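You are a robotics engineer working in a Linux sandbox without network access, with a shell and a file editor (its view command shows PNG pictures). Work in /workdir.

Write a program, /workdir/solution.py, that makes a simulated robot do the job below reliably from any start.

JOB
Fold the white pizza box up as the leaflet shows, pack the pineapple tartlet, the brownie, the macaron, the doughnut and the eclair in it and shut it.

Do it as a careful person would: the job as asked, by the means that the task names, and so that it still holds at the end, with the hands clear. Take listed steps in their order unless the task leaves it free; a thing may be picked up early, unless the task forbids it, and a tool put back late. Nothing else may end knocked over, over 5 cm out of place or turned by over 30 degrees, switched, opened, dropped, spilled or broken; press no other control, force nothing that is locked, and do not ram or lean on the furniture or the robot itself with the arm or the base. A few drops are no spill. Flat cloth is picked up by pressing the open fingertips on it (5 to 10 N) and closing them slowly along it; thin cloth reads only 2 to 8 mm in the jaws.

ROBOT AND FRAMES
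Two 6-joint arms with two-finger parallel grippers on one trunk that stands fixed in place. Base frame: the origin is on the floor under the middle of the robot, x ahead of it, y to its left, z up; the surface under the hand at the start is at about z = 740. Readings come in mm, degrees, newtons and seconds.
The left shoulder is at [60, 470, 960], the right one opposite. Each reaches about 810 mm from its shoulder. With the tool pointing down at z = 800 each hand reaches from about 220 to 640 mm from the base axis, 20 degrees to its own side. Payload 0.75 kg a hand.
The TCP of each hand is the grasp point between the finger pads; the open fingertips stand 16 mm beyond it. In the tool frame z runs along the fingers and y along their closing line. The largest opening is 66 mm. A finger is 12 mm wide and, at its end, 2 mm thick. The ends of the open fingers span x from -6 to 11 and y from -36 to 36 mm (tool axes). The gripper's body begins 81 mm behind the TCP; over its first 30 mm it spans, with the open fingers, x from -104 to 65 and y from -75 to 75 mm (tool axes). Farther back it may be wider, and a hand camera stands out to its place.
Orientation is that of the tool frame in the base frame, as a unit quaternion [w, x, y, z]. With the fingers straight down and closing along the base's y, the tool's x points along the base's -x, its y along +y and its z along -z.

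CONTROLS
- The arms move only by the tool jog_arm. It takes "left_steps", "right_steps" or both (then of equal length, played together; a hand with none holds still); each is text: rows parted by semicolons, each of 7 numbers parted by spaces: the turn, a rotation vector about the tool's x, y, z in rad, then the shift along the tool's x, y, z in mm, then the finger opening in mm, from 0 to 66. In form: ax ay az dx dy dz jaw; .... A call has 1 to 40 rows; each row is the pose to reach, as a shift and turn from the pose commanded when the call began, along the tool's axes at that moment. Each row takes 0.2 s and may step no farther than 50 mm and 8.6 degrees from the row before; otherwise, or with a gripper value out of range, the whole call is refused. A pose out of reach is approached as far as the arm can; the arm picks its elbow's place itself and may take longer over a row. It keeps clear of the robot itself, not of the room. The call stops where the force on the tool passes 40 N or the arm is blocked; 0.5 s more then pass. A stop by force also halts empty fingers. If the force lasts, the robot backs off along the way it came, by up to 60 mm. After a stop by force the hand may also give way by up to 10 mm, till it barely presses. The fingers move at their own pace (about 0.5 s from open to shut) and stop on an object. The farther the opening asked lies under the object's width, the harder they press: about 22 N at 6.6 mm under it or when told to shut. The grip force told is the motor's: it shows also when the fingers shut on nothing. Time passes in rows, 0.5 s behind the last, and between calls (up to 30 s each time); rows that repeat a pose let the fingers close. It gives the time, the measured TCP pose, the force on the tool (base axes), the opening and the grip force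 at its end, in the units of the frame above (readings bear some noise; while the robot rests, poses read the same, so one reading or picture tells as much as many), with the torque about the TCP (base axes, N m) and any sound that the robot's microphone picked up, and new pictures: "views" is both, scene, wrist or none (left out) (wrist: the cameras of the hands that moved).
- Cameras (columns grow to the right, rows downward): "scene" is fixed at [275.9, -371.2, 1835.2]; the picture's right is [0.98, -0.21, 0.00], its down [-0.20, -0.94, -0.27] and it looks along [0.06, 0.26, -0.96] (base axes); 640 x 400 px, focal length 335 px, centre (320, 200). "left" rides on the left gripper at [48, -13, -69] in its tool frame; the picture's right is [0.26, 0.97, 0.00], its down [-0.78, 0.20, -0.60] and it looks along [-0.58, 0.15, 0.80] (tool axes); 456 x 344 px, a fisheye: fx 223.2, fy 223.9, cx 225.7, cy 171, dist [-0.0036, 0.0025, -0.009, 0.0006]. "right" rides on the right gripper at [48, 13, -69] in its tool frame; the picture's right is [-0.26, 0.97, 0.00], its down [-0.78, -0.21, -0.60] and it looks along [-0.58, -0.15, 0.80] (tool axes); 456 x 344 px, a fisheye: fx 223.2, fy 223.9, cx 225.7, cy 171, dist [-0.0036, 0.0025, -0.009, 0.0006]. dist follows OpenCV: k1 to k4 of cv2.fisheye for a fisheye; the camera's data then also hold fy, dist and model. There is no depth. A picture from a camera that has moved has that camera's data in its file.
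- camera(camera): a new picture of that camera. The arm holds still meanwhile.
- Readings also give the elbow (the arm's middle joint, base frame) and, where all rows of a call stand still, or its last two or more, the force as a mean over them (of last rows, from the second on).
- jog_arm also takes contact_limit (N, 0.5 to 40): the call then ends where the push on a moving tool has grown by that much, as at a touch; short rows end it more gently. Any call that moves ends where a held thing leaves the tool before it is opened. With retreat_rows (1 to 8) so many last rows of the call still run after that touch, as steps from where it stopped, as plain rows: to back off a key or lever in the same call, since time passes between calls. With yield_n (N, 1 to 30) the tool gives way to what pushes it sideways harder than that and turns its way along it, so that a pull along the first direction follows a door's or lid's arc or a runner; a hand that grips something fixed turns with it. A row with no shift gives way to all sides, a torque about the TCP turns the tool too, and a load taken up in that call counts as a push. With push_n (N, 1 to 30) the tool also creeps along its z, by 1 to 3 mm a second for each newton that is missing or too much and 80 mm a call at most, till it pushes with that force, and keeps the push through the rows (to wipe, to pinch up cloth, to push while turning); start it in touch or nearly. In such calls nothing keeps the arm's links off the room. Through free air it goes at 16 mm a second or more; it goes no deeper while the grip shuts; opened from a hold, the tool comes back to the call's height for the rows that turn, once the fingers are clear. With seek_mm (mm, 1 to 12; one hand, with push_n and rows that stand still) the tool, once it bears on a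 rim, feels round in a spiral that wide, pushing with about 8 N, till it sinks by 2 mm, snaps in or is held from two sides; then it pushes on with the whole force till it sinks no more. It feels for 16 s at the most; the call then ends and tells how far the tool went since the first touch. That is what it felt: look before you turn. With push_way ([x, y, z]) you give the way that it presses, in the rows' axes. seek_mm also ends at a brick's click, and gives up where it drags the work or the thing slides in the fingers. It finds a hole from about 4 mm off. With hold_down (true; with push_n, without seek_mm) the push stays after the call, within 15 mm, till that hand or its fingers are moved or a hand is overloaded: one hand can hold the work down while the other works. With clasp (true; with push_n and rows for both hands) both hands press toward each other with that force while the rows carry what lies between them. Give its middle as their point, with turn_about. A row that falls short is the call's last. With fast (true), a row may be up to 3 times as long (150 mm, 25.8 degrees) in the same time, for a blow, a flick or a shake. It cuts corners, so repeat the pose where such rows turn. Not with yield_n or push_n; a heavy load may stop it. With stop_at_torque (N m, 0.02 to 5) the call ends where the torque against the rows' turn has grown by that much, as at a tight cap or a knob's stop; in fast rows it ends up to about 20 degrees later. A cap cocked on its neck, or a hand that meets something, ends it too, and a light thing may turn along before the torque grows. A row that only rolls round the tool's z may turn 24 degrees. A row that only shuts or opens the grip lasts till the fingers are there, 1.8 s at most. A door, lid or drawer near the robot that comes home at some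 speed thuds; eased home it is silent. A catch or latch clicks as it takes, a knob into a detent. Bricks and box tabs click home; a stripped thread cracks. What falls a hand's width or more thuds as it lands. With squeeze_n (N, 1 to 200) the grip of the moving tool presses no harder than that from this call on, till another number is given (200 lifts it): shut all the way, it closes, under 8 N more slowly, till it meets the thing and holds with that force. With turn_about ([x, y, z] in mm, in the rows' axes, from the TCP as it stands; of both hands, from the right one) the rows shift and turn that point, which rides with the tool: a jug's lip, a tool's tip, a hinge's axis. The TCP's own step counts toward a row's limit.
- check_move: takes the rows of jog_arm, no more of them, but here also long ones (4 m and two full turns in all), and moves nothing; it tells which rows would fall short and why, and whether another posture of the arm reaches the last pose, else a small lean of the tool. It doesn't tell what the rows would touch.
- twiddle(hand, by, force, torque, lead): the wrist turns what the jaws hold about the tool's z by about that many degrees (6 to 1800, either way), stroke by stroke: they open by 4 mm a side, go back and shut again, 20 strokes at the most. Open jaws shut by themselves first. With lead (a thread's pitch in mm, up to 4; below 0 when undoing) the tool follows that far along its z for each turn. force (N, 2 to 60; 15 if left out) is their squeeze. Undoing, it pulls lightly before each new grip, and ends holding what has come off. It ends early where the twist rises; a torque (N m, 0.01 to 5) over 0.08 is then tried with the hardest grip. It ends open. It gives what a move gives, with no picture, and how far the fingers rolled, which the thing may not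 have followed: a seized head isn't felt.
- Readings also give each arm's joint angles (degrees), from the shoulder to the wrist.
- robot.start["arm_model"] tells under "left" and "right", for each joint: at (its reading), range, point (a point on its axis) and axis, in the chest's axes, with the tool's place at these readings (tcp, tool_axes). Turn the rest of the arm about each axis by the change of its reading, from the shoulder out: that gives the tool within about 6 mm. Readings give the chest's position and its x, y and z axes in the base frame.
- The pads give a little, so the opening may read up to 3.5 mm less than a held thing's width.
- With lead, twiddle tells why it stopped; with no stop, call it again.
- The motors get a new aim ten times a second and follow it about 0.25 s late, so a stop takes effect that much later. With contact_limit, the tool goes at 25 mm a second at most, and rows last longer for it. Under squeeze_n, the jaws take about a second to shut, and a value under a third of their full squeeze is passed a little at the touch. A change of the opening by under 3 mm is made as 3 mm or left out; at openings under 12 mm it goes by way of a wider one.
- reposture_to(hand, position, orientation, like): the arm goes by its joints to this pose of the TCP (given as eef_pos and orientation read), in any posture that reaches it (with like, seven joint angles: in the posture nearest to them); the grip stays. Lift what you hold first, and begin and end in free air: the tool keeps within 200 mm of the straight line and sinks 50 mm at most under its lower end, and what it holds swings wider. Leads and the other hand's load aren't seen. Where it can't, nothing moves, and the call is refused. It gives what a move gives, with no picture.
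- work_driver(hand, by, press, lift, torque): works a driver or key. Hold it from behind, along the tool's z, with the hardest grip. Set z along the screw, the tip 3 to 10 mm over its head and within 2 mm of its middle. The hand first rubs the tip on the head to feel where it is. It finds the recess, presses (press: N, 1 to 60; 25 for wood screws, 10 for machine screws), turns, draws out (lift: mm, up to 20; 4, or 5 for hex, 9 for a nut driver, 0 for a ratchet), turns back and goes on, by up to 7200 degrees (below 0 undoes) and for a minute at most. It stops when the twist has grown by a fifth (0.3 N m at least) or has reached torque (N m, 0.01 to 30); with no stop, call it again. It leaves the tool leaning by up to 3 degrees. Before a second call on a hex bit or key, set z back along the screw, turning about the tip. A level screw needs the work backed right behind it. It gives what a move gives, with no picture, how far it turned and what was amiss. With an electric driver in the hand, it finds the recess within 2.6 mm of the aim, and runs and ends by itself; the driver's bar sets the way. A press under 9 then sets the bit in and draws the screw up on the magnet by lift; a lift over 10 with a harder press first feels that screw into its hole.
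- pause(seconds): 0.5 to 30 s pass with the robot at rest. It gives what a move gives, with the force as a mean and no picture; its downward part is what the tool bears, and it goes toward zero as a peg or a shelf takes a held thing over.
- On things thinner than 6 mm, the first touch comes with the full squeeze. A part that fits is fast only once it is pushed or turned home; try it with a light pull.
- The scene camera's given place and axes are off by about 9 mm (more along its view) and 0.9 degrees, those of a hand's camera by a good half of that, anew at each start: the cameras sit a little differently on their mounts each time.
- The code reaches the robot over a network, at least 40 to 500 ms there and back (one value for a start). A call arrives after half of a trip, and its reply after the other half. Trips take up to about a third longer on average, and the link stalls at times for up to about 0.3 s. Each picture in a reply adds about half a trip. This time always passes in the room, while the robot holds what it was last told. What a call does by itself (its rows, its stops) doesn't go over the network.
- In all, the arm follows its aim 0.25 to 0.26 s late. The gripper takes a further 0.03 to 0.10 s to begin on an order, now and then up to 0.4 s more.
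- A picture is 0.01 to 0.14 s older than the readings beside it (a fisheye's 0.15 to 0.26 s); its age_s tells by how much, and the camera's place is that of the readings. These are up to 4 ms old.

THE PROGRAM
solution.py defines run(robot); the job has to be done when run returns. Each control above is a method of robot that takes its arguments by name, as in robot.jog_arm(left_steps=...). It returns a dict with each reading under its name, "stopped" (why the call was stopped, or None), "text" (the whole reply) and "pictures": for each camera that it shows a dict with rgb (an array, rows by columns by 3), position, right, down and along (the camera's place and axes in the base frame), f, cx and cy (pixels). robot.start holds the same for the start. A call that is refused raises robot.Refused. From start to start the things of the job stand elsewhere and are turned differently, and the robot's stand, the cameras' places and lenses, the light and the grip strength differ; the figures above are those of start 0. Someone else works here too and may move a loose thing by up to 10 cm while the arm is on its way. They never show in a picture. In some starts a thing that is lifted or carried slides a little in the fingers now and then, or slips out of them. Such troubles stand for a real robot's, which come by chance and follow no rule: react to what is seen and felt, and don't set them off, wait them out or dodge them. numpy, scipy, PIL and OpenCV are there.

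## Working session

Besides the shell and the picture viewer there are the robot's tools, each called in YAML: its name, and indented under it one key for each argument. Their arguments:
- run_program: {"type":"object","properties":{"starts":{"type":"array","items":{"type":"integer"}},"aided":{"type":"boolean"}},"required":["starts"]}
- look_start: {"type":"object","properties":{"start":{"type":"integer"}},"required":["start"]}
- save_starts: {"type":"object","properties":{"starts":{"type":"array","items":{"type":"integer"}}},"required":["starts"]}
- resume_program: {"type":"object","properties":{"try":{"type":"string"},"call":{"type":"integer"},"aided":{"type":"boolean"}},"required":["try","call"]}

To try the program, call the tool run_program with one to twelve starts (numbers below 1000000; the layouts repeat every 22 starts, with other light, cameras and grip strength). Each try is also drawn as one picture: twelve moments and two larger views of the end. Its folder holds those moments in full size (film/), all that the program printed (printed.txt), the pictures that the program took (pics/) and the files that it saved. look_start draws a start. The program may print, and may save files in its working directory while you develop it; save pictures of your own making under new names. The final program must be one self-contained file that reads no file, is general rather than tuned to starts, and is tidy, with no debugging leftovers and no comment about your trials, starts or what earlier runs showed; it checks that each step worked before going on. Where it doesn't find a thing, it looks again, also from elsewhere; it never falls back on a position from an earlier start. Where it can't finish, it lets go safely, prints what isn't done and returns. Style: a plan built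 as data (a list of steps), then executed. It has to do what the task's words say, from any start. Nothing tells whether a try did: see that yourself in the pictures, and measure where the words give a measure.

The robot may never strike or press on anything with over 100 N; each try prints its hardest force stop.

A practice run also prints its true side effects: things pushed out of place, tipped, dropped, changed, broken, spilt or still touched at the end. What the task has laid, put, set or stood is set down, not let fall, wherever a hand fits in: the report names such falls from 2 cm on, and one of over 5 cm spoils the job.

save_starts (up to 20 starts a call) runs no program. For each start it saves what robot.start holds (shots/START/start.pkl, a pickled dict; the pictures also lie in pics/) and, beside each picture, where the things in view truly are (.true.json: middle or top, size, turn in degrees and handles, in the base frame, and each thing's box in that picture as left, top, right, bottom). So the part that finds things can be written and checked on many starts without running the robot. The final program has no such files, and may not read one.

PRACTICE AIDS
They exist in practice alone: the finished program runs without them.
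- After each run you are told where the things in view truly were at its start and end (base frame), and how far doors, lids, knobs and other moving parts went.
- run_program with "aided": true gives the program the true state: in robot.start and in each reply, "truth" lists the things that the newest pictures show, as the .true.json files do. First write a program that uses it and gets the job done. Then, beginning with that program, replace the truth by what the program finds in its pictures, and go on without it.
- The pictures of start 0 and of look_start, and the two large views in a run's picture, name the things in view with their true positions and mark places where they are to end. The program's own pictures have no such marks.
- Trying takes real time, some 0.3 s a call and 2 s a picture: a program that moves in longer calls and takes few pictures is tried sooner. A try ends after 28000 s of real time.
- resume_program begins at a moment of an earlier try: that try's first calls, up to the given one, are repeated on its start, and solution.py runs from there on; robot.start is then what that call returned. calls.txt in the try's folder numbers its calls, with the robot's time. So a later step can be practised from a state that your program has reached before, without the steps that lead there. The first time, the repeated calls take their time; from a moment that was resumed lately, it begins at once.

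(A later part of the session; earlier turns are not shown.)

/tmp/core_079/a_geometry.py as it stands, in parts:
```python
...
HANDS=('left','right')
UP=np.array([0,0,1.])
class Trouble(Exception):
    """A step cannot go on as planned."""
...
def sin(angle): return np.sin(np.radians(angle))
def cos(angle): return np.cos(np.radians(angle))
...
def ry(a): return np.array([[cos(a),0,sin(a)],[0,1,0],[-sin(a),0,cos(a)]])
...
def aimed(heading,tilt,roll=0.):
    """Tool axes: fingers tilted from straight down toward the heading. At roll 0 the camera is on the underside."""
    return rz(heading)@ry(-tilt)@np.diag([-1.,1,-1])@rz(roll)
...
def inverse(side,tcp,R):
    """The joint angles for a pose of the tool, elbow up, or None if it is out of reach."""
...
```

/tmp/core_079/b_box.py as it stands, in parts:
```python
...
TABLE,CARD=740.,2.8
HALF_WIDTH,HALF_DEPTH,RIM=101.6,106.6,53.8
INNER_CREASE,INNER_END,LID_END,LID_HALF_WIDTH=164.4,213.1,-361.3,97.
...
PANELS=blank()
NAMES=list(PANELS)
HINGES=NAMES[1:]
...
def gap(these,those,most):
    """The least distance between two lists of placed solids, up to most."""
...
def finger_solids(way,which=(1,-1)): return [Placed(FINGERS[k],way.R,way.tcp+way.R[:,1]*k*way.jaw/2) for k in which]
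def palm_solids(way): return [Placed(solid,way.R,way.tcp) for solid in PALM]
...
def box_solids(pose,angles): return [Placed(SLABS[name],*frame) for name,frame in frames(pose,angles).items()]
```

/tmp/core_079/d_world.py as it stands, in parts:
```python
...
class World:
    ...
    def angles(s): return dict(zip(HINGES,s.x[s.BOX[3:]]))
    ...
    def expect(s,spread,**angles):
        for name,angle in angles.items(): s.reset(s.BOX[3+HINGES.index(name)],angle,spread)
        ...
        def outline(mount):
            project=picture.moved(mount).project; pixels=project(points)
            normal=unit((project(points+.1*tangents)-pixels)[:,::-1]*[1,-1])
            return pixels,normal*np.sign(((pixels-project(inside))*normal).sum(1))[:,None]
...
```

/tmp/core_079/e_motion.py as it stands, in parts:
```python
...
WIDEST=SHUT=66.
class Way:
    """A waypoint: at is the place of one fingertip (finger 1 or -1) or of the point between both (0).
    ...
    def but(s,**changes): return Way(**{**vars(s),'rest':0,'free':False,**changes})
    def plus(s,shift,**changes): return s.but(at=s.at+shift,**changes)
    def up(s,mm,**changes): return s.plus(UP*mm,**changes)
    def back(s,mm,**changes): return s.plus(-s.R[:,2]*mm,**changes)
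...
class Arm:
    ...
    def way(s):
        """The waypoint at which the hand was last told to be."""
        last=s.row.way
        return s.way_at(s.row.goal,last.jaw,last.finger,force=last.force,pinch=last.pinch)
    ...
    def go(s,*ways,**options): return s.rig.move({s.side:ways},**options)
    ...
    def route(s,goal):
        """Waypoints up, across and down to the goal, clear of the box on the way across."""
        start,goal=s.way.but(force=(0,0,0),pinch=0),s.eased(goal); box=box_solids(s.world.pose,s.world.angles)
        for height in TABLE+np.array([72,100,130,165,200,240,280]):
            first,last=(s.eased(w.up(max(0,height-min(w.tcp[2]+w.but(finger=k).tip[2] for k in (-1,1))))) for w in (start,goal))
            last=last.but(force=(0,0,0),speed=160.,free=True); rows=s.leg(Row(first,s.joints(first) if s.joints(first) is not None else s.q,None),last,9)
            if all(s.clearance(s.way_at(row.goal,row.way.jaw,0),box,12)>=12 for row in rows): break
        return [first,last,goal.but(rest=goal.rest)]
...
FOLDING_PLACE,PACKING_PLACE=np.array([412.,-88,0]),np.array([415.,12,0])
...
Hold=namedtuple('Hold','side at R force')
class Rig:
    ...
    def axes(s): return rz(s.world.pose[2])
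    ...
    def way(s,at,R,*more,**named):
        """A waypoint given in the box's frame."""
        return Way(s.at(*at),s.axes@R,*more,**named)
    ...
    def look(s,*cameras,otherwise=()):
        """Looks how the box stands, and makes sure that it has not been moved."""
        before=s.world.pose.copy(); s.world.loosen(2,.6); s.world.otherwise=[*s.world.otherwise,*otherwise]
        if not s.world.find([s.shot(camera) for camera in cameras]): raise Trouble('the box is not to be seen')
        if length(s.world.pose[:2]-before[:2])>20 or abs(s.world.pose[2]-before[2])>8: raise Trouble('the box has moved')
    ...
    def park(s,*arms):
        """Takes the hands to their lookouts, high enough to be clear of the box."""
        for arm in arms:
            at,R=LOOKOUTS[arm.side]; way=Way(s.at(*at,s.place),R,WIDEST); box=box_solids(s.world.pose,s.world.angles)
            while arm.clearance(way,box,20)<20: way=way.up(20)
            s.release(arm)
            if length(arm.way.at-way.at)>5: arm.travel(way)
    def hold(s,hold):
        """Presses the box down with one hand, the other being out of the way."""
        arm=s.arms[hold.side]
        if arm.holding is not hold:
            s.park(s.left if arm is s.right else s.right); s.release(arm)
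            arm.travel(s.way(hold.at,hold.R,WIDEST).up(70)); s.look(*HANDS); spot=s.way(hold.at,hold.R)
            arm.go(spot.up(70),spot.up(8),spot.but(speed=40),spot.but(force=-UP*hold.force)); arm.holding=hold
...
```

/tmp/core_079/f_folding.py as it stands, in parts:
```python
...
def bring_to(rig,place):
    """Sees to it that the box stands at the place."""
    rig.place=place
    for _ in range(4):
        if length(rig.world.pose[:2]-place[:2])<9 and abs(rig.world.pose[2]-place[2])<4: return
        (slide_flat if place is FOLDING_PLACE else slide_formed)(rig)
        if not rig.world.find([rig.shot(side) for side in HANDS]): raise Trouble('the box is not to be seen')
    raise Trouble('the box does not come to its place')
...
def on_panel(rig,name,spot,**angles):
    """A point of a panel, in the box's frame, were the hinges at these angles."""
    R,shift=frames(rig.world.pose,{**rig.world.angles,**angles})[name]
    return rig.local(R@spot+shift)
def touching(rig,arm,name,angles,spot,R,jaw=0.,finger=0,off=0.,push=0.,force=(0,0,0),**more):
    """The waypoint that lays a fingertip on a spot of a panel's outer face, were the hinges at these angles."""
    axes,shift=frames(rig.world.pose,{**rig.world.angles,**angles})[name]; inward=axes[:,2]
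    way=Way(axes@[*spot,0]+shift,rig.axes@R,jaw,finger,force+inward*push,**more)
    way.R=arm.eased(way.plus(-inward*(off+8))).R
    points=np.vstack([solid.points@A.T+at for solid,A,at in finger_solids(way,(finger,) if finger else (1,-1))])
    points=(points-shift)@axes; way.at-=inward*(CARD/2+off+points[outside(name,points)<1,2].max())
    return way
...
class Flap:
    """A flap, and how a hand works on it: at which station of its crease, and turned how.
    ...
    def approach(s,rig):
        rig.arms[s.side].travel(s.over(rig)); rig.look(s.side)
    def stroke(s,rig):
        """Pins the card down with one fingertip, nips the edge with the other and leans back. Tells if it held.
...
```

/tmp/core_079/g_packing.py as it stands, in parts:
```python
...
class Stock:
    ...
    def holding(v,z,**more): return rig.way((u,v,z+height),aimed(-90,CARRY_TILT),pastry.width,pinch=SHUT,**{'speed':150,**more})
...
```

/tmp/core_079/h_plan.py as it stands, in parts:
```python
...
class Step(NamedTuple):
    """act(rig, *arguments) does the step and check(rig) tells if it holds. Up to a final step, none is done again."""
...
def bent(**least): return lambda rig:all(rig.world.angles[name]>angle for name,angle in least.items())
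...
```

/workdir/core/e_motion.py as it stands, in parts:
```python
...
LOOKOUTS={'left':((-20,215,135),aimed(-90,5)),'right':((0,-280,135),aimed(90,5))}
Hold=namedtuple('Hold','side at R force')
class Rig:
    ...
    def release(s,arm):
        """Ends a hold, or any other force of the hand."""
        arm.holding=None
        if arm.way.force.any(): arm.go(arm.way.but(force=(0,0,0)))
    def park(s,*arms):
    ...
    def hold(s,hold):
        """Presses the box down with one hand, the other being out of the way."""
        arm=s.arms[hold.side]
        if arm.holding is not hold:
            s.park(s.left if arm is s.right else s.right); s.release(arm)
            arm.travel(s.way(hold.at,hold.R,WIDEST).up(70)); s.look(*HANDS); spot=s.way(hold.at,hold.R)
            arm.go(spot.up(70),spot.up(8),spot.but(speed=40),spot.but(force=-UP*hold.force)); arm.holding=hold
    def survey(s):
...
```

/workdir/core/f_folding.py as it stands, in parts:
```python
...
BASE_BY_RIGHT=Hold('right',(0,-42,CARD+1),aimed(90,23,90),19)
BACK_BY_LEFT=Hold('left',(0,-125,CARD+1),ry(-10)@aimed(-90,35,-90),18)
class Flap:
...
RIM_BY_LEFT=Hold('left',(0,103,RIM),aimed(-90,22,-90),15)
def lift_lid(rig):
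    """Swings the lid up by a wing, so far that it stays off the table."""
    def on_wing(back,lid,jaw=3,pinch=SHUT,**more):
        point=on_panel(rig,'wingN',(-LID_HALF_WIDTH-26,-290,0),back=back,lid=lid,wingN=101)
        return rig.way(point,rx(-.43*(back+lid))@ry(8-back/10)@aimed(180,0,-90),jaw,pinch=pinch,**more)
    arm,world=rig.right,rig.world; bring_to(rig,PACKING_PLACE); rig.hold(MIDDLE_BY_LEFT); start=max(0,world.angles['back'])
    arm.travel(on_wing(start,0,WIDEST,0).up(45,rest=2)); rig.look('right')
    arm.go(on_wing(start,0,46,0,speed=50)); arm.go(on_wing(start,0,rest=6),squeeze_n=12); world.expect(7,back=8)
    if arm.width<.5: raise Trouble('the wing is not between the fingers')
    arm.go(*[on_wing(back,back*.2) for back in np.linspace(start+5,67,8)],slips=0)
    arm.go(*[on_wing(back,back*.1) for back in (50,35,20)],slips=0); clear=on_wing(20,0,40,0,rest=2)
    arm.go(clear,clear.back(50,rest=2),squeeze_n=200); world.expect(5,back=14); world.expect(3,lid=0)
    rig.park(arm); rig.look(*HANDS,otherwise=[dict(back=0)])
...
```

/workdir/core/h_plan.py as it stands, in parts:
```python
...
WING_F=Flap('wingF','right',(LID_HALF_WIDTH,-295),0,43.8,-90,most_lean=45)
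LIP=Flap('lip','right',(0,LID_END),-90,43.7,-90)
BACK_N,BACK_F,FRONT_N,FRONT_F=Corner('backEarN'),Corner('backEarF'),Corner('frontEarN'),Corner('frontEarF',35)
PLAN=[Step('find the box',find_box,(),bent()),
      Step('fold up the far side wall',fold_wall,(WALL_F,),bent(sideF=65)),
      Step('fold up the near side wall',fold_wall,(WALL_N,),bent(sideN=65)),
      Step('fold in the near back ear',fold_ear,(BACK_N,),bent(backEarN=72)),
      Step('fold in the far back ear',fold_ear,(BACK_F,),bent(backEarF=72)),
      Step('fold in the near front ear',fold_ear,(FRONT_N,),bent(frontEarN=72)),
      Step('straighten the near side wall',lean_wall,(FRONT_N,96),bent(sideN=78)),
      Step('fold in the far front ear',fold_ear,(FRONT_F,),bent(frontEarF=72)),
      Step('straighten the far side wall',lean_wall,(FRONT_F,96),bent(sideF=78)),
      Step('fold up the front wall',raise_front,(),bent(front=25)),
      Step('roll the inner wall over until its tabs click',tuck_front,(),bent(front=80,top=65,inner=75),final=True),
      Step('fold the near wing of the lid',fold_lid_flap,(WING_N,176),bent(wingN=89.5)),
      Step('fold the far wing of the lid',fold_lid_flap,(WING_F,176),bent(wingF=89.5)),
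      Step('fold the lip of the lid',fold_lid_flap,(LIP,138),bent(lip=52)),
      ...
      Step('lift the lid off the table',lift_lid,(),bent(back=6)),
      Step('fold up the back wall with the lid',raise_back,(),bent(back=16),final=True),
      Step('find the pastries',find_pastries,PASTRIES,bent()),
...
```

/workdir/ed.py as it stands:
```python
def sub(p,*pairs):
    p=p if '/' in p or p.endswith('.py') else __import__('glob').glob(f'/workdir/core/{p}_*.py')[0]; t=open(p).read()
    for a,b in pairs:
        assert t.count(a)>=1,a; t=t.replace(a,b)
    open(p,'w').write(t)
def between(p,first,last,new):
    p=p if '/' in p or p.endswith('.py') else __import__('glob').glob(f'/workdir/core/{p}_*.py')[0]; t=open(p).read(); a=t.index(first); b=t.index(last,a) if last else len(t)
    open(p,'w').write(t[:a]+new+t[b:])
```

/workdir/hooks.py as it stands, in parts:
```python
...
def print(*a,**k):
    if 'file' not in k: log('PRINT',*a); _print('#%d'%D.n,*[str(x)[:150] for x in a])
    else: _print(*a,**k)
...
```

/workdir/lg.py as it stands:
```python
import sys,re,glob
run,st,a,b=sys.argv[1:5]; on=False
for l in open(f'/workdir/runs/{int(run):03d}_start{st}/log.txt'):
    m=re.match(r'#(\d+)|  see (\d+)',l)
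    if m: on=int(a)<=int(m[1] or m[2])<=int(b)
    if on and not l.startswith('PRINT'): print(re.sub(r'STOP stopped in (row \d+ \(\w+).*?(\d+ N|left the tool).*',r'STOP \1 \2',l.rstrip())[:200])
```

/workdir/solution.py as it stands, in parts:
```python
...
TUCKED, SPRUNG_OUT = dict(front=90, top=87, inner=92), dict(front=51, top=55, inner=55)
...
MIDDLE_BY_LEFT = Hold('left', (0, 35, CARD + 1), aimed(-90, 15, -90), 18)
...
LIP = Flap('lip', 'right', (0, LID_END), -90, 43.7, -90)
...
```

```bash
cd /workdir && for s in 25 26 33 38; do echo $s; grep "== STEP" runs/078_start$s/log.txt | sed -n 11,19p | cut -c9- | tr '\n' ';'; echo; done; n=$(grep "STEP fold the near wing" runs/078_start33/log.txt | head -1 | awk '{print $NF}'); python lg.py 78 33 $n $((n+100)) | cut -c1-170; cat dry.py | head -40
```

```text
25
roll the inner wall over until its tabs click at call 128;fold the near wing of the lid at call 138;fold the far wing of the lid at call 170;fold the lip of the lid at call 187;look over the flaps at call 204;lift the lid off the table at call 210;fold up the back wall with the lid at call 224;find the pastries at call 230;pack the pineapple tartlet at call 233;
26
roll the inner wall over until its tabs click at call 167;fold the near wing of the lid at call 177;fold the far wing of the lid at call 209;fold the lip of the lid at call 244;look over the flaps at call 276;lift the lid off the table at call 282;fold up the back wall with the lid at call 296;find the pastries at call 302;pack the pineapple tartlet at call 305;
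33
roll the inner wall over until its tabs click at call 119;fold the near wing of the lid at call 129;fold the far wing of the lid at call 161;fold the lip of the lid at call 178;look over the flaps at call 210;lift the lid off the table at call 216;fold up the back wall with the lid at call 230;find the pastries at call 236;pack the pineapple tartlet at call 239;
38
roll the inner wall over until its tabs click at call 146;fold the near wing of the lid at call 156;fold the far wing of the lid at call 188;fold the lip of the lid at call 217;look over the flaps at call 249;lift the lid off the table at call 255;fold up the back wall with the lid at call 269;find the pastries at call 275;pack the pineapple tartlet at call 278;
  see 129 l+r 132 0.77 m89 [412.1 -85.7  -2.2] err [ 5.1 -1.7 -0.2] top=86~2(81) inner=91~2(98) 0.1s
== STEP fold the near wing of the lid at call 129
#130 t330 release:1065 |r -2,-42,6 off 0,1,2 w0/0 F -1,-1,-6
#131 t335 park:1077 |r 12,-181,137 off 2,1,2 w66/66 F 12,7,-3
#132 t339 slide_formed:1167 |l -1,104,88 off -1,1,1 w66/66 F -11,18,0
  see 134 l+r 124 0.79 m88 [411.1 -86.7  -1.9] err [ 4.1 -2.7  0.1] top=86~2(81) inner=91~2(98) 0.1s
#135 t342 slide_formed:1170 |l 0,104,18 off 0,1,1 w32/32 F -1,2,4
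#136 t344 slide_formed:1171 |l 1,104,17 off 1,0,0 w9/10 F 3,-3,7 top=82
#137 t347 slide_formed:1174 |l 0,102,18 off 0,-1,1 w9/10 F 8,-10,-8 P409,13,0
#138 t351 slide_formed:1175 |l 0,103,88 off 0,0,1 w66/66 F 1,-1,-7 P410,13,0
  see 140 l+r 158 0.75 m108 [413.3  10.7  -0.5] err [ 3.3 -2.3 -0.5] top=86~2(81) inner=91~2(98) 0.1s
#141 t355 hold:1085 |l 0,-123,74 off 0,2,1 w66/66 F -3,6,4
  see 143 l+r 202 0.78 m146 [414.2  11.5  -0.6] err [ 4.2 -1.5 -0.6] 0.1s
#144 t359 hold:1088 |l 1,-122,3 off 1,3,-1 w0/0 F -3,7,23
#145 t367 approach:1244 |r -91,-235,28 off -2,0,0 w66/66 F 1,1,6
  see 146 r 37 0.79 m29 [413.4  11.6  -0.5] err [ 3.4 -1.4 -0.5] 0.0s
#147 t370 stroke:1266 |r -94,-235,3 off -6,0,0 w58/57 F -4,3,32
#148 t373 stroke:1268 |r -95,-235,3 off -7,0,0 w44/52 F -13,-4,24
#149 t375 stroke:1273 |r -94,-235,3 off -6,0,0 w44/43 F -23,-8,24 P410,14,0 wingN=7
#150 t378 stroke:1274 |r -93,-235,3 off -5,0,-1 w42/43 F -20,-7,19 wingN=37
#151 t382 stroke:1279 |r -89,-234,29 off 0,1,1 w65/66 F 7,8,-6 wingN=13
  see 152 r 37 0.82 m30 [412.7  10.6  -0.1] err [ 2.7 -3.4 -0.1] 0.1s
#153 t386 stroke:1266 |r -90,-235,3 off -2,0,0 w56/56 F 0,5,24
#154 t388 stroke:1268 |r -90,-234,3 off -2,1,0 w48/51 F -7,0,22
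#155 t390 stroke:1273 |r -90,-235,3 off -2,0,0 w47/46 F -16,-6,20 wingN=20
#156 t393 stroke:1274 |r -94,-235,4 off -6,0,0 w40/46 F -20,-5,12 wingN=66
#157 t397 stroke:1279 |r -90,-235,37 off -1,0,1 w64/66 F 8,8,-6 wingN=31
  see 158 r 39 0.83 m33 [414.3  11.4  -0.2] err [ 4.3 -2.6 -0.2] 0.1s
#159 t404 push_over:1308 |r -67,-234,7 off -6,1,1 w47/45 F -17,-10,21 wingN=172
#160 t407 fold_lid_flap:1347 |r -103,-234,75 off 0,1,2 w45/45 F 0,-1,-8 wingN=95
  see 161 r 25 0.78 m18 [413.9  11.7  -0.2] err [ 3.9 -2.3 -0.2] 0.1s
== STEP fold the far wing of the lid at call 161
#162 t415 approach:1244 |r 89,-295,29 off 0,0,1 w66/66 F 2,1,4
  see 163 r 58 0.73 m41 [413.   11.9  -0.1] err [ 3.  -2.1 -0.1] 0.0s
#164 t419 stroke:1266 |r 88,-295,3 off 0,0,0 w56/57 F 6,3,19
#165 t422 stroke:1268 |r 90,-295,2 off 2,0,0 w51/52 F 9,0,24
#166 t424 stroke:1273 |r 88,-297,3 off 0,-2,0 w49/50 F 23,5,9 P410,13,0 wingF=7
#167 t427 stroke:1274 |r 85,-297,3 off -3,-2,0 w47/48 F 18,5,7 P411,13,-1 wingF=39
#168 t431 stroke:1279 |r 90,-295,28 off 1,0,0 w66/66 F -16,-6,2 wingF=14
  see 169 r 56 0.76 m41 [414.3  10.8  -1.1] err [ 3.3 -2.2 -0.1] 0.1s
#170 t435 stroke:1266 |r 88,-296,2 off 0,-1,0 w55/56 F 12,5,22
#171 t437 stroke:1268 |r 88,-296,3 off 0,-1,0 w51/51 F 18,5,26
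#172 t439 stroke:1273 |r 87,-296,3 off -1,-1,0 w50/50 F 20,5,9 wingF=22
#173 t442 stroke:1274 |r 86,-297,4 off -2,-2,0 w43/49 F 10,2,20 P412,12,-2 wingF=66
#174 t446 stroke:1279 |r 89,-297,35 off 0,-2,1 w66/66 F -15,-5,2 wingF=30
  see 175 r 57 0.69 m35 [415.4   9.8  -2.2] err [ 3.4 -2.2 -0.2] 0.3s
#176 t454 push_over:1308 |r 64,-296,6 off 4,-1,0 w46/45 F 11,1,14 P415,10,-4 wingF=172
#177 t457 fold_lid_flap:1347 |r 103,-295,74 off 1,0,1 w45/45 F 2,0,-6 wingF=93
  see 178 r 48 0.61 m20 [419.8   8.3  -4.7] err [ 4.8 -1.7 -0.7] 0.3s
== STEP fold the lip of the lid at call 178
#179 t460 park:1077 |r 18,-278,135 off 0,-2,0 w66/66 F 12,6,-1
#180 t462 release:1065 |l 4,-123,7 off 1,-1,4 w0/0 F 0,-2,-6
#181 t466 slide_formed:1167 |l 0,102,90 off 0,-1,3 w66/66 F 11,-11,-5 inner=98
  see 183 l+r 158 0.75 m107 [419.3   7.5  -4.5] err [ 4.3 -2.5 -0.5] top=86~2(81) inner=91~2(98) 0.1s
#184 t468 slide_formed:1170 |l 0,103,18 off 0,0,1 w32/32 F 1,-1,4
#185 t471 slide_formed:1171 |l -1,104,16 off -1,1,-1 w9/10 F -2,3,4
#186 t473 slide_formed:1174 |l 1,105,17 off 1,2,0 w9/10 F 9,-9,-8 P411,16,-1
#187 t476 slide_formed:1175 |l -1,104,87 off -1,1,0 w66/66 F 0,-1,-8
  see 189 l+r 157 0.73 m105 [414.9  12.7  -0.7] err [ 3.9 -3.3  0.3] top=86~2(82) inner=91~2(97) 0.1s
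#190 t480 hold:1085 |l 0,-124,75 off 0,1,1 w66/66 F 0,2,4
  see 192 l+r 191 0.74 m126 [415.5  13.7  -0.8] err [ 4.5 -2.3  0.2] 0.1s
#193 t485 hold:1088 |l 1,-124,3 off 1,1,-1 w0/0 F 4,-8,20
#194 t490 approach:1244 |r -1,-354,27 off -1,0,-1 w66/66 F 2,1,5
  see 195 r 28 0.84 m24 [415.2  14.7  -0.7] err [ 4.2 -1.3  0.3] 0.0s
#196 t494 stroke:1266 |r -1,-358,3 off -1,-6,0 w58/57 F 5,-5,24
#197 t495 stroke:1268 |r -1,-361,3 off -1,-8,0 w55/52 F -10,-16,25
#198 t498 stroke:1273 |r -4,-350,3 off -4,2,0 w53/53 F -11,-9,22 P411,17,-1 lip=6
#199 t501 stroke:1274 |r -3,-350,3 off -3,3,0 w49/52 F -8,-10,18 lip=42
#200 t505 stroke:1279 |r 0,-352,29 off 0,1,2 w66/66 F 12,4,-5 lip=16
  see 201 r 28 0.83 m24 [415.2  15.1  -0.7] err [ 4.2 -1.9  0.3] 0.1s
#202 t508 stroke:1266 |r -3,-354,3 off -3,-2,0 w55/55 F 1,-1,22
#203 t510 stroke:1268 |r -3,-354,3 off -3,-2,0 w48/50 F -10,-8,24
#204 t512 stroke:1273 |r -3,-354,3 off -3,-2,0 w47/47 F -11,-13,22 lip=24
#205 t516 stroke:1274 |r -3,-354,4 off -3,-2,0 w40/46 F -8,-14,15 lip=73
#206 t520 stroke:1279 |r -1,-353,38 off -1,1,1 w66/66 F 9,3,-8 lip=34
  see 207 r 28 0.75 m21 [411.2  13.7  -0.5] err [ 0.2 -3.3  0.5] lip=40~1(34) 0.1s
#208 t526 push_over:1308 |r 1,-339,24 off 1,1,1 w45/45 F -7,-5,7 lip=135
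#209 t528 fold_lid_flap:1347 |r 0,-382,70 off 0,1,2 w45/45 F 1,0,-8 lip=72
  see 210 r 37 0.77 m25 [411.8  14.5  -0.3] err [ 0.8 -2.5  0.7] 0.1s
== STEP look over the flaps at call 210
#211 t531 release:1065 |l 4,-127,8 off 1,-1,5 w0/0 F 11,-14,-8 P410,17,-1
#212 t536 park:1077 |l -17,213,136 off 1,0,1 w66/66 F 11,-7,-4
#213 t540 park:1077 |r 3,-281,136 off -2,1,1 w66/66 F -2,-1,-8
  see 216 l+r+s 388 0.76 m274 [414.2  15.8  -0.6] err [ 4.2 -1.2  0.4] top=85~2(82) inner=90~2(97) 0.1s
== STEP lift the lid off the table at call 216
#217 t545 hold:1085 |l 1,36,75 off 1,1,2 w66/66 F 2,-1,4
  see 219 l+r 191 0.72 m114 [415.4  13.3  -0.8] err [ 5.4 -3.7  0.2] top=85~2(82) inner=90~2(97) 0.1s
#220 t550 hold:1088 |l 0,37,3 off 0,2,-1 w0/0 F 2,0,20
#221 t557 lift_lid:1524 |r -93,-289,72 off -1,1,0 w66/66 F 2,1,5
  see 222 r 13 0.76 m10 [416.   14.3  -0.8] err [ 6.  -2.7  0.2] top=85~2(82) inner=90~2(97) 0.0s
#223 t559 lift_lid:1526 |r -92,-289,28 off 0,1,1 w46/46 F 2,2,4
#224 t564 lift_lid:1527 |r -94,-290,26 off -2,0,-1 w2/3 F 2,0,10 P410,18,0 wingN=99
#225 t568 lift_lid:1531 |r -97,-124,182 off -5,-1,-1 w2/3 F -12,-20,-4 back=70 lid=8 wingN=93
#226 t570 lift_lid:1532 |r -94,-266,93 off -2,2,1 w2/3 F 7,8,-2 lid=2 wingN=96
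#227 t573 lift_lid:1534 |r -88,-262,138 off -2,1,0 w40/40 F 0,0,-8 lid=-2 wingN=95
#228 t580 park:1077 |r 3,-283,134 off 0,-1,-1 w64/66 F -10,-4,0
"""python dry.py LAYOUT [limit] [f] : runs the core on ideal arms with a box that does as expected; prints small gaps."""
exec(open("/workdir/lab.py").read())
import traceback
LAY=int(sys.argv[1]); LIMIT=float(sys.argv[2]) if len(sys.argv)>2 else 8; FING='f' in sys.argv[3:]; ONLY=[a[5:] for a in sys.argv if a.startswith('only=')]
SHIFT=[np.array(eval(a[6:])) for a in sys.argv if a.startswith('shift=')]
if SHIFT: FOLDING_PLACE+=SHIFT[0]; PACKING_PLACE+=SHIFT[0]
FOREARM_SOLID=Solid(block((0,300),(-32,32),(-30,30)),12.); PARTS=['finger+','finger-','rail','wrist','mount','camera','forearm']
def solids(side,q,jaw):
    p,R,pts,ax=linkage(side,q); w=Way(p,R,jaw); w=w.plus(w.tip); x=unit(pts[3]-pts[2]); y=ax[2]*JOINT_SIGNS[side][2]
    return finger_solids(w)+palm_solids(w)+[Placed(FOREARM_SOLID,np.array([x,y,np.cross(x,y)]).T,pts[2])]
def least(A,B,most):
    return min(((gap([a],[b],most),i,j) for i,a in enumerate(A) for j,b in enumerate(B)),key=lambda t:t[0])
class Dry:
    class Refused(Exception): pass
    def __init__(s): s.start=start(LAY); s.t=0; s.calls=0; s.pics=0
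    def reply(s):
        o=dict(s.start,t=s.t,stopped=None,text='heard: click' if any(f.name=='tuck_front' for f in traceback.extract_stack()) and s.rig.left.row.way.pinch+(s.rig.left.row.way.jaw==20) else '',pictures={})
        for k,a in s.rig.arms.items():
            q=a.row.goal
            if k=='right' and any(f.name=='fold_wall' for f in traceback.extract_stack()) and a.row.way.force[2]<-8 and not a.row.way.pinch and a.row.way.jaw==45: w=a.way.up(-4); q=a.world.readings(k,w.tcp,w.R)
            o[k+'_joint angles']=list(np.insert(q,2,0)); o[k+'_eef_pos']=list(forward(k,q)[0]); o[k+'_width']=max(a.row.way.jaw,0)
        return o
    def jog_arm(s,views='none',**kw):
        rig=s.rig; W=rig.world; worst={}; n=max(len(v) for v in sent.values()); box=box_solids(W.pose,W.angles); s.calls+=1; s.t+=n*.2+.8
        def note(key,d,what):
            if d<LIMIT and (key not in worst or d<worst[key][0]): worst[key]=(round(float(d)),what,f'{i}/{n}')
        for i in (list(range(0,n,2))+[n-1] if not ONLY or any(f.name in ONLY for f in traceback.extract_stack()) else []):
            S={k:solids(k,(sent[k][i] if k in sent else a.row).goal,(sent[k][i] if k in sent else a.row).way.jaw) for k,a in rig.arms.items()}
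            for k in sent:
                row=sent[k][i]; aim=solids(k,row.aim,row.way.jaw)
                d,a,b=least(aim,FURNITURE[1:],LIMIT+18); note(k+' platform-18',d-18,PARTS[a])
                d,a,b=least(S[k],FURNITURE[:1],LIMIT); note(k+' leaflet',d,PARTS[a])
                note(k+' table',min((x.points@R.T+t)[:,2].min() for x,R,t in S[k][2:])-TABLE,'')
                d,a,b=least(S[k][2:],box,LIMIT); note(k+' body',d,PARTS[a+2]+'/'+NAMES[b])
                if FING:
                    for j,nm in enumerate(NAMES):
                        d,a,b=least(S[k][:2],box[j:j+1],4)
                        if d<4: note(k+' '+nm,d,PARTS[a])
                note(k+' q3aim-17',row.aim[2]-17,''); note(k+' q5aim',min(row.aim[4]-5,134-row.aim[4]),''); note(k+' q2',78-row.aim[1],'')
            d,a,b=least(S['left'],S['right'],LIMIT+15); note('hands-15',d-15,PARTS[a]+'/'+PARTS[b])
```

```bash
cd /workdir && cat > /tmp/e1.py <<'E'
import sys; sys.path.insert(0,'/workdir')
from ed import *
sub('e',("Hold=namedtuple('Hold','side at R force')","Hold=namedtuple('Hold','side at R force jaw flattens',defaults=(0.,()))"),
("""        arm.holding=None
        if arm.way.force.any()""","""        if arm.holding: s.world.expect(9,**dict.fromkeys(arm.holding.flattens,10))
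        arm.holding=None
        if arm.way.force.any()"""),
('''"""Presses the box down with one hand, the other being out of the way."""''','''"""Presses the box down with one hand, the other being out of the way. That may flatten creases for the time."""'''),
("""spot=s.way(hold.at,hold.R)
            arm.go(spot.up(70),spot.up(8),spot.but(speed=40),spot.but(force=-UP*hold.force)); arm.holding=hold""",
"""spot=s.way(hold.at,hold.R,hold.jaw)
            s.world.expect(9,**dict.fromkeys(hold.flattens,10))
            arm.go(spot.up(70),spot.up(20 if hold.flattens else 8),spot.but(speed=40),spot.but(force=-UP*hold.force)); arm.holding=hold
            s.world.expect(1,**dict.fromkeys(hold.flattens,0))"""))
sub('f',("BACK_BY_LEFT=Hold('left',(0,-125,CARD+1),ry(-10)@aimed(-90,35,-90),18)","BACK_BY_LEFT=Hold('left',(25,-HALF_DEPTH,CARD+3),aimed(-45,35),20,WIDEST,('back','lid'))"),
("def lift_lid(rig):",'''LIP=Flap('lip','right',(0,LID_END),-90,43.7,-90)
def fold_back(rig):
    """Lifts the edge of the lip, gets a finger under it and takes the lid up until the back wall is upright."""
    def under(back,**more):
        deep=np.interp(back,[0,3,10,35,65,91],[2.6,5,20,30,55,70]); angles=dict(back=back,lid=back/6,lip=lifted)
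        R=aimed(90,np.interp(back,[60,91],[35,20]),90)
        return touching(rig,arm,'lip' if deep<LIP.height else 'lid',angles,(0,LID_END-LIP.height+deep),R,WIDEST,-1,**more)
    arm,world=rig.right,rig.world; bring_to(rig,PACKING_PLACE); rig.hold(MIDDLE_BY_LEFT); LIP.approach(rig)
    if not any(LIP.stroke(rig) for _ in range(5)): raise Trouble('the edge of the lip slips away')
    rig.look('right'); lifted=world.angles['lip']
    arm.go(*arm.route(under(0,off=3).back(22)),under(0,off=3,force=-1.5*UP,speed=40)); world.expect(12,back=15)
    arm.go(*[under(back) for back in (2,5,10,20,35,50,65,80)],under(91,rest=2)); clear=under(18,off=5)
    arm.go(*[under(back) for back in (80,65,50,35)],clear,clear.plus(rig.axes@[0,-85,10]))
    world.expect(5,back=24); world.expect(3,lid=4); rig.park(arm); rig.look(*HANDS,otherwise=[dict(back=0,lid=0)])
def lift_lid(rig):'''))
sub('h',("LIP=Flap('lip','right',(0,LID_END),-90,43.7,-90)\n",""),
("      Step('fold the near wing of the lid'","      Step('fold up the back wall with the lid',fold_back,(),bent(back=14),final=True),\n      Step('fold the near wing of the lid'"),
("Step('fold up the back wall with the lid',raise_back","Step('stand the lid up with its flaps',raise_back"))
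E
python /tmp/e1.py && python dry.py 11 10 f only=fold_back only=hold 2>&1 | tail -32 | cut -c1-330
```

```text
   11 hold 183 | left base 0 finger+ 14/15
   54 release 168 | left base 0 finger+ 7/8
   57 hold 183 | right body 7 camera/backEarN 6/17 | right base 0 finger- 6/17
   86 release 168 | right body 9 camera/backEarN 0/10 | right base 0 finger- 0/10
   90 slide_formed 36 | left front 0 finger+ 0/5 | left inner 0 finger- 4/5
   91 slide_formed 38 | left front -7 finger+ 6/9 | left top -7 finger+ 6/9 | left inner -3 finger+ 6/9
   94 hold 183 | left base 0 finger+ 6/16
   96 stroke 94 | right lid 0 finger+ 12/13
   97 stroke 95 | right lid 0 finger+ 5/6 | right lip 0 finger- 5/6
   98 stroke 98 | right lid 0 finger+ 6/7 | right lip 0 finger- 6/7
   99 stroke 99 | right lid 0 finger+ 11/12 | right lip -2 finger- 2/12
   100 stroke 102 | right lid 0 finger+ 6/16
   101 fold_back 232 | right lip 2 finger- 13/14
   102 fold_back 233 | right lid -1 finger+ 0/27 | right lip -1 finger- 4/27
   105 release 168 | left base 0 finger+ 0/9
   107 hold 183 | left base 0 finger+ 6/17 | left back -1 finger- 16/17 | left backEarN 3 finger- 6/17
   146 hold 183 | left base 0 finger+ 6/16
   197 hold 183 | left front 0 finger+ 6/15 | left top -1 finger+ 6/15 | left inner 2 finger+ 14/15
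The box is folded, packed and shut.
11 time 738 calls 210 pics 104 cpu 6
```

```bash
cd /workdir && cat > s_tmp.py <<'E'
from lab import *
pose=PACKING_PLACE
base=dict.fromkeys(HINGES,0.); base.update(TUCKED,sideN=90,sideF=90,frontEarN=90,frontEarF=90)
for head,tilt in ((-45,35),(-50,33),(-52,32),(-55,31)):
  for u in (15,25,30,35,40):
    w=Way([pose[0]+u,pose[1]-HALF_DEPTH,TABLE+CARD+3],aimed(head,tilt),66); q=inverse('left',w.tcp,w.R); out=[]
    for ear in (75,90,102):
        A={**base,'backEarN':ear,'backEarF':ear}; S=box_solids(pose,A)
        out.append([round(min(gap(finger_solids(w.up(h))+palm_solids(w.up(h)),[S[NAMES.index(n)]],40) for h in (0,10,25))) for n in ('backEarN','backEarF','sideN')])
    print(head,tilt,u,q,out, round(gap(palm_solids(w),[S[0]],50)))
E
python s_tmp.py; rm s_tmp.py; grep -h -o "backEar[NF]=[0-9]*" runs/078_start*/log.txt | grep -v "=1[2-9][0-9]" | sort | uniq -c | sort -k2 | awk '{printf "%s:%s ",$2,$1}'
```

```text
-45 35 15 [ 59.3  59.7  57.1 -16.4  30.   26.1] [[-6, 22, 12], [-2, 12, 12], [5, 5, 12]] 29
-45 35 25 [ 58.4  61.   54.5 -14.9  31.1  23.9] [[-1, 19, 19], [3, 11, 19], [8, 5, 19]] 29
-45 35 30 [ 58.   61.6  53.2 -14.2  31.7  22.9] [[1, 20, 22], [5, 12, 22], [10, 6, 22]] 29
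-45 35 35 [ 57.6  62.3  51.7 -13.5  32.3  21.8] [[4, 18, 26], [7, 11, 26], [13, 7, 26]] 29
-45 35 40 [ 57.1  63.   50.2 -12.8  33.   20.8] [[7, 17, 29], [9, 11, 29], [15, 7, 29]] 29
-50 33 15 [58.1 60.2 55.2 -8.3 32.1 13.9] [[-2, 21, 15], [-2, 10, 15], [4, 2, 15]] 33
-50 33 25 [57.3 61.6 52.4 -7.2 33.4 12.1] [[3, 18, 19], [2, 10, 19], [7, 3, 19]] 33
-50 33 30 [56.9 62.3 50.9 -6.7 34.2 11.3] [[5, 18, 23], [4, 10, 23], [10, 4, 23]] 33
-50 33 35 [56.4 63.1 49.3 -6.1 34.9 10.4] [[6, 17, 26], [5, 10, 26], [12, 5, 26]] 33
-50 33 40 [56.  63.9 47.7 -5.6 35.7  9.6] [[9, 15, 30], [8, 10, 30], [14, 6, 30]] 33
-52 32 15 [57.7 60.7 53.8 -5.4 33.7  9.4] [[-1, 21, 16], [-3, 9, 16], [4, 1, 16]] 34
-52 32 25 [56.9 62.1 50.9 -4.5 35.2  7.8] [[5, 18, 20], [2, 9, 20], [7, 2, 20]] 34
-52 32 30 [56.4 62.9 49.4 -4.  35.9  7. ] [[7, 17, 23], [3, 10, 23], [9, 3, 23]] 34
-52 32 35 [56.  63.7 47.7 -3.6 36.7  6.3] [[8, 16, 27], [5, 9, 27], [11, 4, 27]] 34
-52 32 40 [55.6 64.5 46.  -3.1 37.6  5.5] [[10, 15, 31], [9, 9, 31], [13, 5, 31]] 34
-55 31 15 [57.1 61.2 52.4 -1.9 35.4  3.3] [[1, 20, 17], [-3, 8, 17], [3, 0, 17]] 36
-55 31 25 [56.3 62.7 49.3 -1.1 37.   1.9] [[7, 17, 21], [1, 8, 21], [6, 1, 21]] 36
-55 31 30 [55.8 63.5 47.7 -0.7 37.9  1.3] [[9, 16, 25], [3, 9, 25], [8, 2, 25]] 36
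-55 31 35 [55.4 64.3 45.9 -0.4 38.7  0.6] [[10, 16, 28], [5, 8, 28], [10, 3, 28]] 36
-55 31 40 [55.  65.2 44.1 -0.  39.7  0. ] [[11, 14, 31], [8, 8, 31], [12, 4, 31]] 36
backEarF=:51 backEarF=89:1 backEarF=90:7 backEarF=91:3 backEarF=92:4 backEarN=:104 backEarN=87:5 backEarN=88:4 backEarN=89:1 backEarN=90:13 backEarN=91:4 backEarN=92:2 backEarN=93:2 
```

```bash
cd /workdir && sed -i "s/Hold('left',(25,-HALF_DEPTH/Hold('left',(38,-HALF_DEPTH/" core/f_folding.py && python build.py dev resume=078_start33:129 stop=find\ the\ pastries fails=2
```

```text
2036 lines; long: []
```

resume_program:
  try: "078_start33"
  call: 129
  aided: true

```text
start 33: the program ran to its end; ended at 422 s after 39 calls; force stops 0; side effects: none; picture: runs/080_start33/film.png
truly, at the start (base frame, mm): white pizza box middle [420.0, -24.0, 741.0], turned -175.0 degrees; pineapple tartlet middle [354.0, 276.0, 756.0], turned -95.0 degrees; white pizza box inside top [420.0, -26.0, 743.0], turned -175.0 degrees; brownie middle [363.0, 378.0, 755.0], turned -83.0 degrees; macaron middle [434.0, 263.0, 756.0], turned -95.0 degrees; doughnut middle [513.0, 264.0, 754.0], turned -95.0 degrees; eclair middle [485.0, 365.0, 755.0], turned -87.0 degrees; baking tray middle [436.0, 319.0, 746.0], turned -95.0 degrees; white pizza box right side middle [293.0, -35.0, 741.0], turned to 0.0 degrees (shut 90.0, open 0.0); white pizza box right front ear middle [282.0, 97.0, 741.0], turned to -0.0 degrees (shut 90.0, open 0.0); white pizza box inner wall middle [403.0, 165.0, 741.0], turned to 0.0 degrees (shut 90.0, open 0.0); white pizza box right back ear middle [304.0, -166.0, 741.0], turned to 0.0 degrees (shut 90.0, open 0.0); white pizza box front wall middle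 [408.0, 108.0, 741.0], turned to -0.0 degrees (shut 90.0, open 0.0); white pizza box wall top middle [406.0, 137.0, 741.0], turned to -0.0 degrees (shut 90.0, open 0.0); white pizza box back wall middle [431.0, -156.0, 741.0], turned to -0.0 degrees (shut 90.0, open 0.0); leaflet middle [707.0, 218.0, 873.0], turned -88.0 degrees
truly, at the end (base frame, mm): white pizza box middle [409.0, 15.0, 741.0], turned 180.0 degrees; pineapple tartlet middle [354.0, 276.0, 756.0], turned -95.0 degrees; white pizza box inside top [409.0, 13.0, 743.0], turned 180.0 degrees; brownie middle [363.0, 378.0, 755.0], turned -83.0 degrees; macaron middle [434.0, 263.0, 756.0], turned -95.0 degrees; doughnut middle [513.0, 264.0, 754.0], turned -95.0 degrees; eclair middle [485.0, 365.0, 755.0], turned -87.0 degrees; white pizza box lid middle [408.0, -244.0, 756.0], turned to 8.2 degrees (shut 90.0, open 0.0); white pizza box wall top middle [410.0, 118.0, 793.0], turned to 81.2 degrees (shut 90.0, open 0.0); white pizza box lid flap middle [408.0, -363.0, 779.0], turned to 16.1 degrees (shut 90.0, open 0.0); white pizza box front wall middle [410.0, 121.0, 767.0], turned to 89.5 degrees (shut 90.0, open 0.0); white pizza box inner wall middle [410.0, 114.0, 768.0], turned to 97.9 degrees (shut 90.0, open 0.0); white pizza box left lid wing middle [526.0, -248.0, 757.0], turned to 0.1 degrees (shut 90.0, open 0.0); white pizza box right lid wing middle [291.0, -247.0, 757.0], turned to 0.1 degrees (shut 90.0, open 0.0); baking tray middle [436.0, 319.0, 746.0], turned -95.0 degrees; white pizza box back wall middle [409.0, -118.0, 741.0], turned to 0.0 degrees (shut 90.0, open 0.0)
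truly, parts that move: white pizza box right side turns from 90 (shut) to 0 (open) degrees: 0 at the start, 0 to 160.2 on the way, 91 at the end; white pizza box right front ear turns from 90 (shut) to 0 (open) degrees: -0 at the start, -75.6 to 172 on the way, 89.6 at the end; white pizza box inner wall turns from 90 (shut) to 0 (open) degrees: 0 at the start, 0 to 99.3 on the way, 97.9 at the end; white pizza box right back ear turns from 90 (shut) to 0 (open) degrees: 0 at the start, -75.6 to 171.3 on the way, 91.4 at the end; white pizza box front wall turns from 90 (shut) to 0 (open) degrees: -0 at the start, -0.2 to 89.8 on the way, 89.5 at the end; white pizza box wall top turns from 90 (shut) to 0 (open) degrees: -0 at the start, -0 to 97.1 on the way, 81.2 at the end; white pizza box back wall turns from 90 (shut) to 0 (open) degrees: -0 at the start, -0 to 0.2 on the way, 0 at the end; white pizza box right lid wing turns from 90 (shut) to 0 (open) degrees: 0 at the start, 0 to 0.1 on the way, 0.1 at the end
#160 Trouble with "fold up the back wall with the lid": the box is not to be seen
end t420 cpu3 11 steps
```

```bash
cd /workdir && python lg.py 80 33 141 200 | cut -c1-170
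```

```text
#141 t353 hold:1087 |l -1,36,74 off -1,1,0 w66/66 F -3,2,5
  see 143 l+r 193 0.77 m133 [414.3  10.8  -0.4] err [ 5.3 -3.2 -0.4] top=86~2(81) inner=91~2(98) 0.1s
#144 t358 hold:1091 |l 1,37,3 off 1,2,-1 w0/0 F 1,0,22
#145 t362 approach:1249 |r -1,-354,28 off -1,0,1 w66/66 F 2,1,4
  see 146 r 32 0.84 m27 [414.1  12.6  -0.4] err [ 5.1 -1.4 -0.4] top=86~2(81) inner=91~2(98) 0.0s
#147 t366 stroke:1271 |r -2,-357,3 off -2,-5,0 w57/57 F 0,-4,24 P409,15,0
#148 t368 stroke:1273 |r -2,-359,2 off -2,-7,0 w54/52 F -11,-16,24
#149 t370 stroke:1278 |r -3,-352,2 off -3,0,0 w51/53 F -12,-11,21 lip=6
#150 t374 stroke:1279 |r -3,-352,3 off -3,0,-1 w48/50 F -9,-11,18 lip=41
#151 t378 stroke:1284 |r 0,-353,28 off 0,0,1 w66/66 F 10,3,-5 lip=16
  see 152 r 32 0.84 m29 [413.3  13.1  -0.3] err [ 4.3 -1.9 -0.3] top=86~2(81) inner=91~2(98) 0.1s
#153 t382 fold_back:1536 |r 0,-404,6 off 0,-1,-1 w66/66 F 3,-2,4
#154 t388 fold_back:1538 |r 0,-60,223 off 0,-1,0 w66/66 F -14,-16,-7 lid=69 lip=18
#155 t393 fold_back:1540 |r -1,-454,103 off -1,0,0 w66/66 F -10,3,0 lip=16
#156 t398 park:1079 |r 3,-282,135 off 0,-1,0 w66/66 F 1,2,5 lid=19
  see 158 l+r 153 0.72 m76 [413.9  12.4  -0.4] err [ 4.9 -2.6 -0.4] top=86~2(81) inner=91~2(98) 0.2s
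== FAILED fold up the back wall with the lid
== STEP fold up the back wall with the lid at call 158
#159 t405 approach:1249 |r 1,-354,29 off 1,-1,1 w66/66 F 2,1,5 lid=8
  see 160 r None [413.9  12.4  -0.4] err [ 4.9 -2.6 -0.4] top=86~2(81) inner=91~2(98) lid=17~1(8) 0.2s
#161 t408 release:1067 |l 2,34,5 off 2,1,1 w0/0 F -1,0,-7
#162 t410 let_go:1107 |l 2,48,59 off 0,0,1 w0/0 F 12,-12,-6
#163 t412 let_go:1107 |r -1,-357,83 off 0,1,0 w66/66 F -1,1,-8
#164 t416 park:1079 |l -21,213,136 off 0,-2,1 w66/66 F 10,-8,-3
#165 t420 park:1079 |r 1,-280,135 off -1,0,0 w66/66 F 2,0,6
  see 168 l+r+s 431 0.51 m135 [414.3  14.4  -1.6] err [ 5.3 -0.6 -1.6] top=86~2(81) inner=91~2(98) back=11~1(0) lid=17~1(8) lip=20~2(16) 0.5s
== FAILED fold up the back wall with the lid
```

View /workdir/runs/080_start33/film.png

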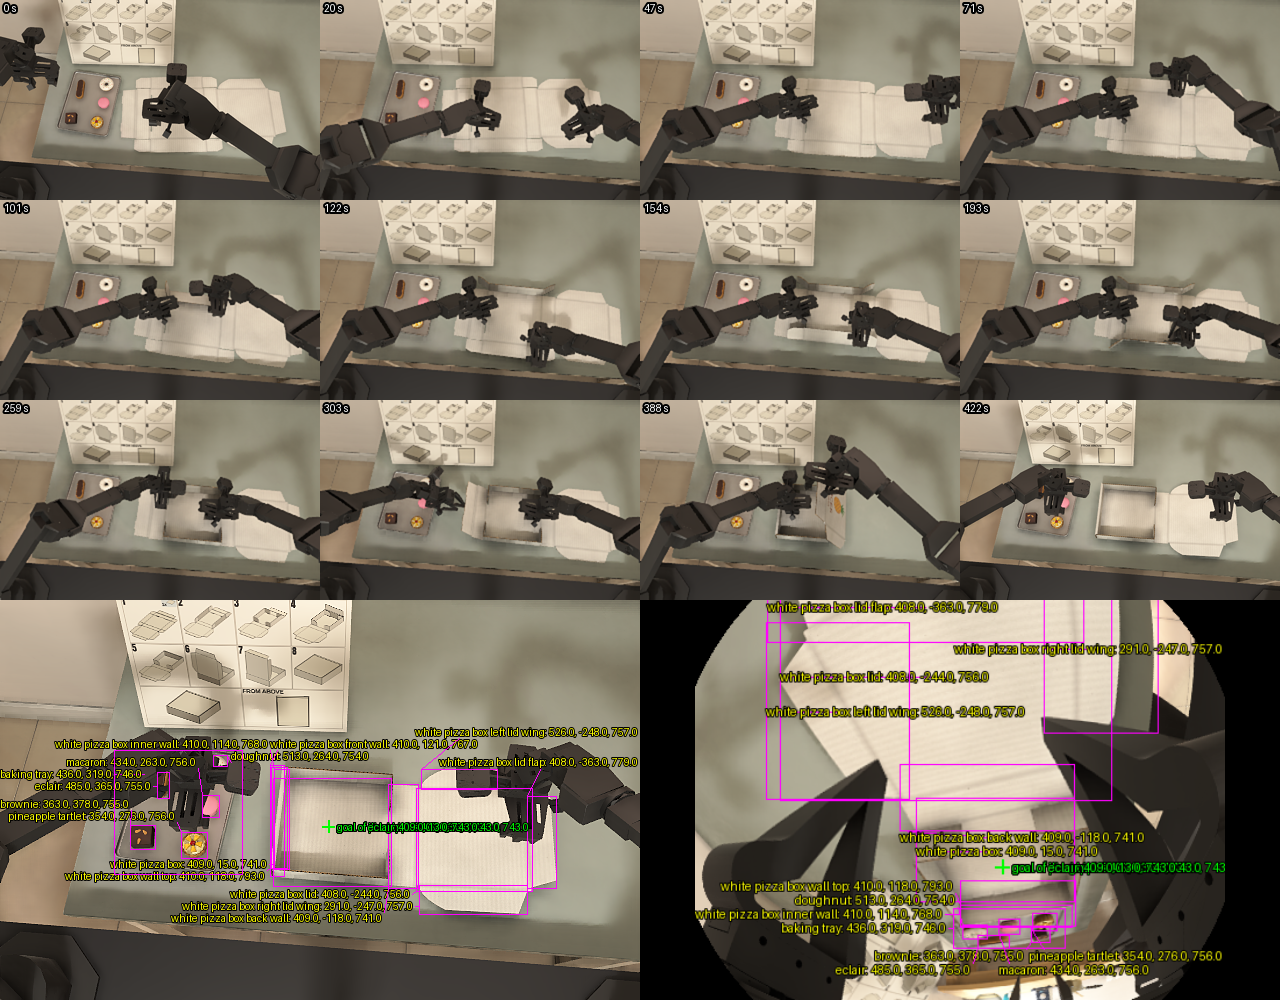

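```bash
cd /workdir && cat > /tmp/e2.py <<'E'
import sys; sys.path.insert(0,'/workdir')
from ed import *
between('f',"def fold_back(rig):","def lift_lid(rig):",'''def fold_back(rig):
    """Takes the lid up by its lip until the back wall is upright. Pulled taut, it bends there and not at its own crease."""
    def under(back,lid,lip,jaw,deep=14,pull=0.,**more):
        R,force=aimed(90,np.clip(90-back-lid-lip,20,48),90),rig.axes@[0,-cos(back),sin(back)]*pull
        return touching(rig,arm,'lip',dict(back=back,lid=lid,lip=lip),(0,LID_END-LIP.height+deep),R,jaw,-1,force=force,**more)
    def nipping(back,lid,pull,**more): return under(back,lid,max(10,42-back-lid),3,pull=pull,pinch=SHUT,**more)
    arm,world=rig.right,rig.world; bring_to(rig,PACKING_PLACE); rig.hold(MIDDLE_BY_LEFT)
    if on_panel(rig,'lip',PANELS['lip'].outline[2])[2]<9:
        LIP.approach(rig)
        if not any(LIP.stroke(rig) for _ in range(5)): raise Trouble('the edge of the lip slips away')
        rig.look('right')
    back,lid=(max(0,world.angles[name]) for name in ('back','lid')); first=under(back,lid,6,34,3,off=3,speed=40)
    arm.go(*arm.route(first.back(22,speed=120)),first,nipping(back,lid,0).but(jaw=22,pinch=0,speed=50))
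    world.expect(10,back=max(back,12)); world.expect(4,lid=lid); arm.go(nipping(back,lid,0,rest=6),squeeze_n=15)
    if arm.width<.5: raise Trouble('the lip is not between the fingers')
    path=((3,2,6),(10,4,6),(18,6,6),(28,6,6),(40,6,4),(52,6,2),(62,6,0))
    arm.go(*[nipping(max(a,back),b,pull) for a,b,pull in path],slips=0)
    arm.go(under(62,6,12,30,rest=1),under(76,9,12,40,18),under(92,13,12,40,18,rest=2),squeeze_n=200); clear=under(18,0,12,40,off=5)
    arm.go(*[under(angle,4,12,40,18) for angle in (78,62,47,32)],clear,clear.plus(rig.axes@[0,-45,10]))
    world.expect(5,back=24); world.expect(3,lid=2); rig.park(arm); rig.look(*HANDS,otherwise=[dict(back=0,lid=angle) for angle in (0,18)])
''')
E
python /tmp/e2.py && python dry.py 11 10 only=fold_back 2>&1 | tail -12 | cut -c1-330; python build.py dev resume=078_start33:129 stop=find\ the\ pastries fails=1
```

```text
   86 release 168 | right body 9 camera/backEarN 0/10
The box is folded, packed and shut.
11 time 743 calls 212 pics 104 cpu 5
2045 lines; long: [1519]
```

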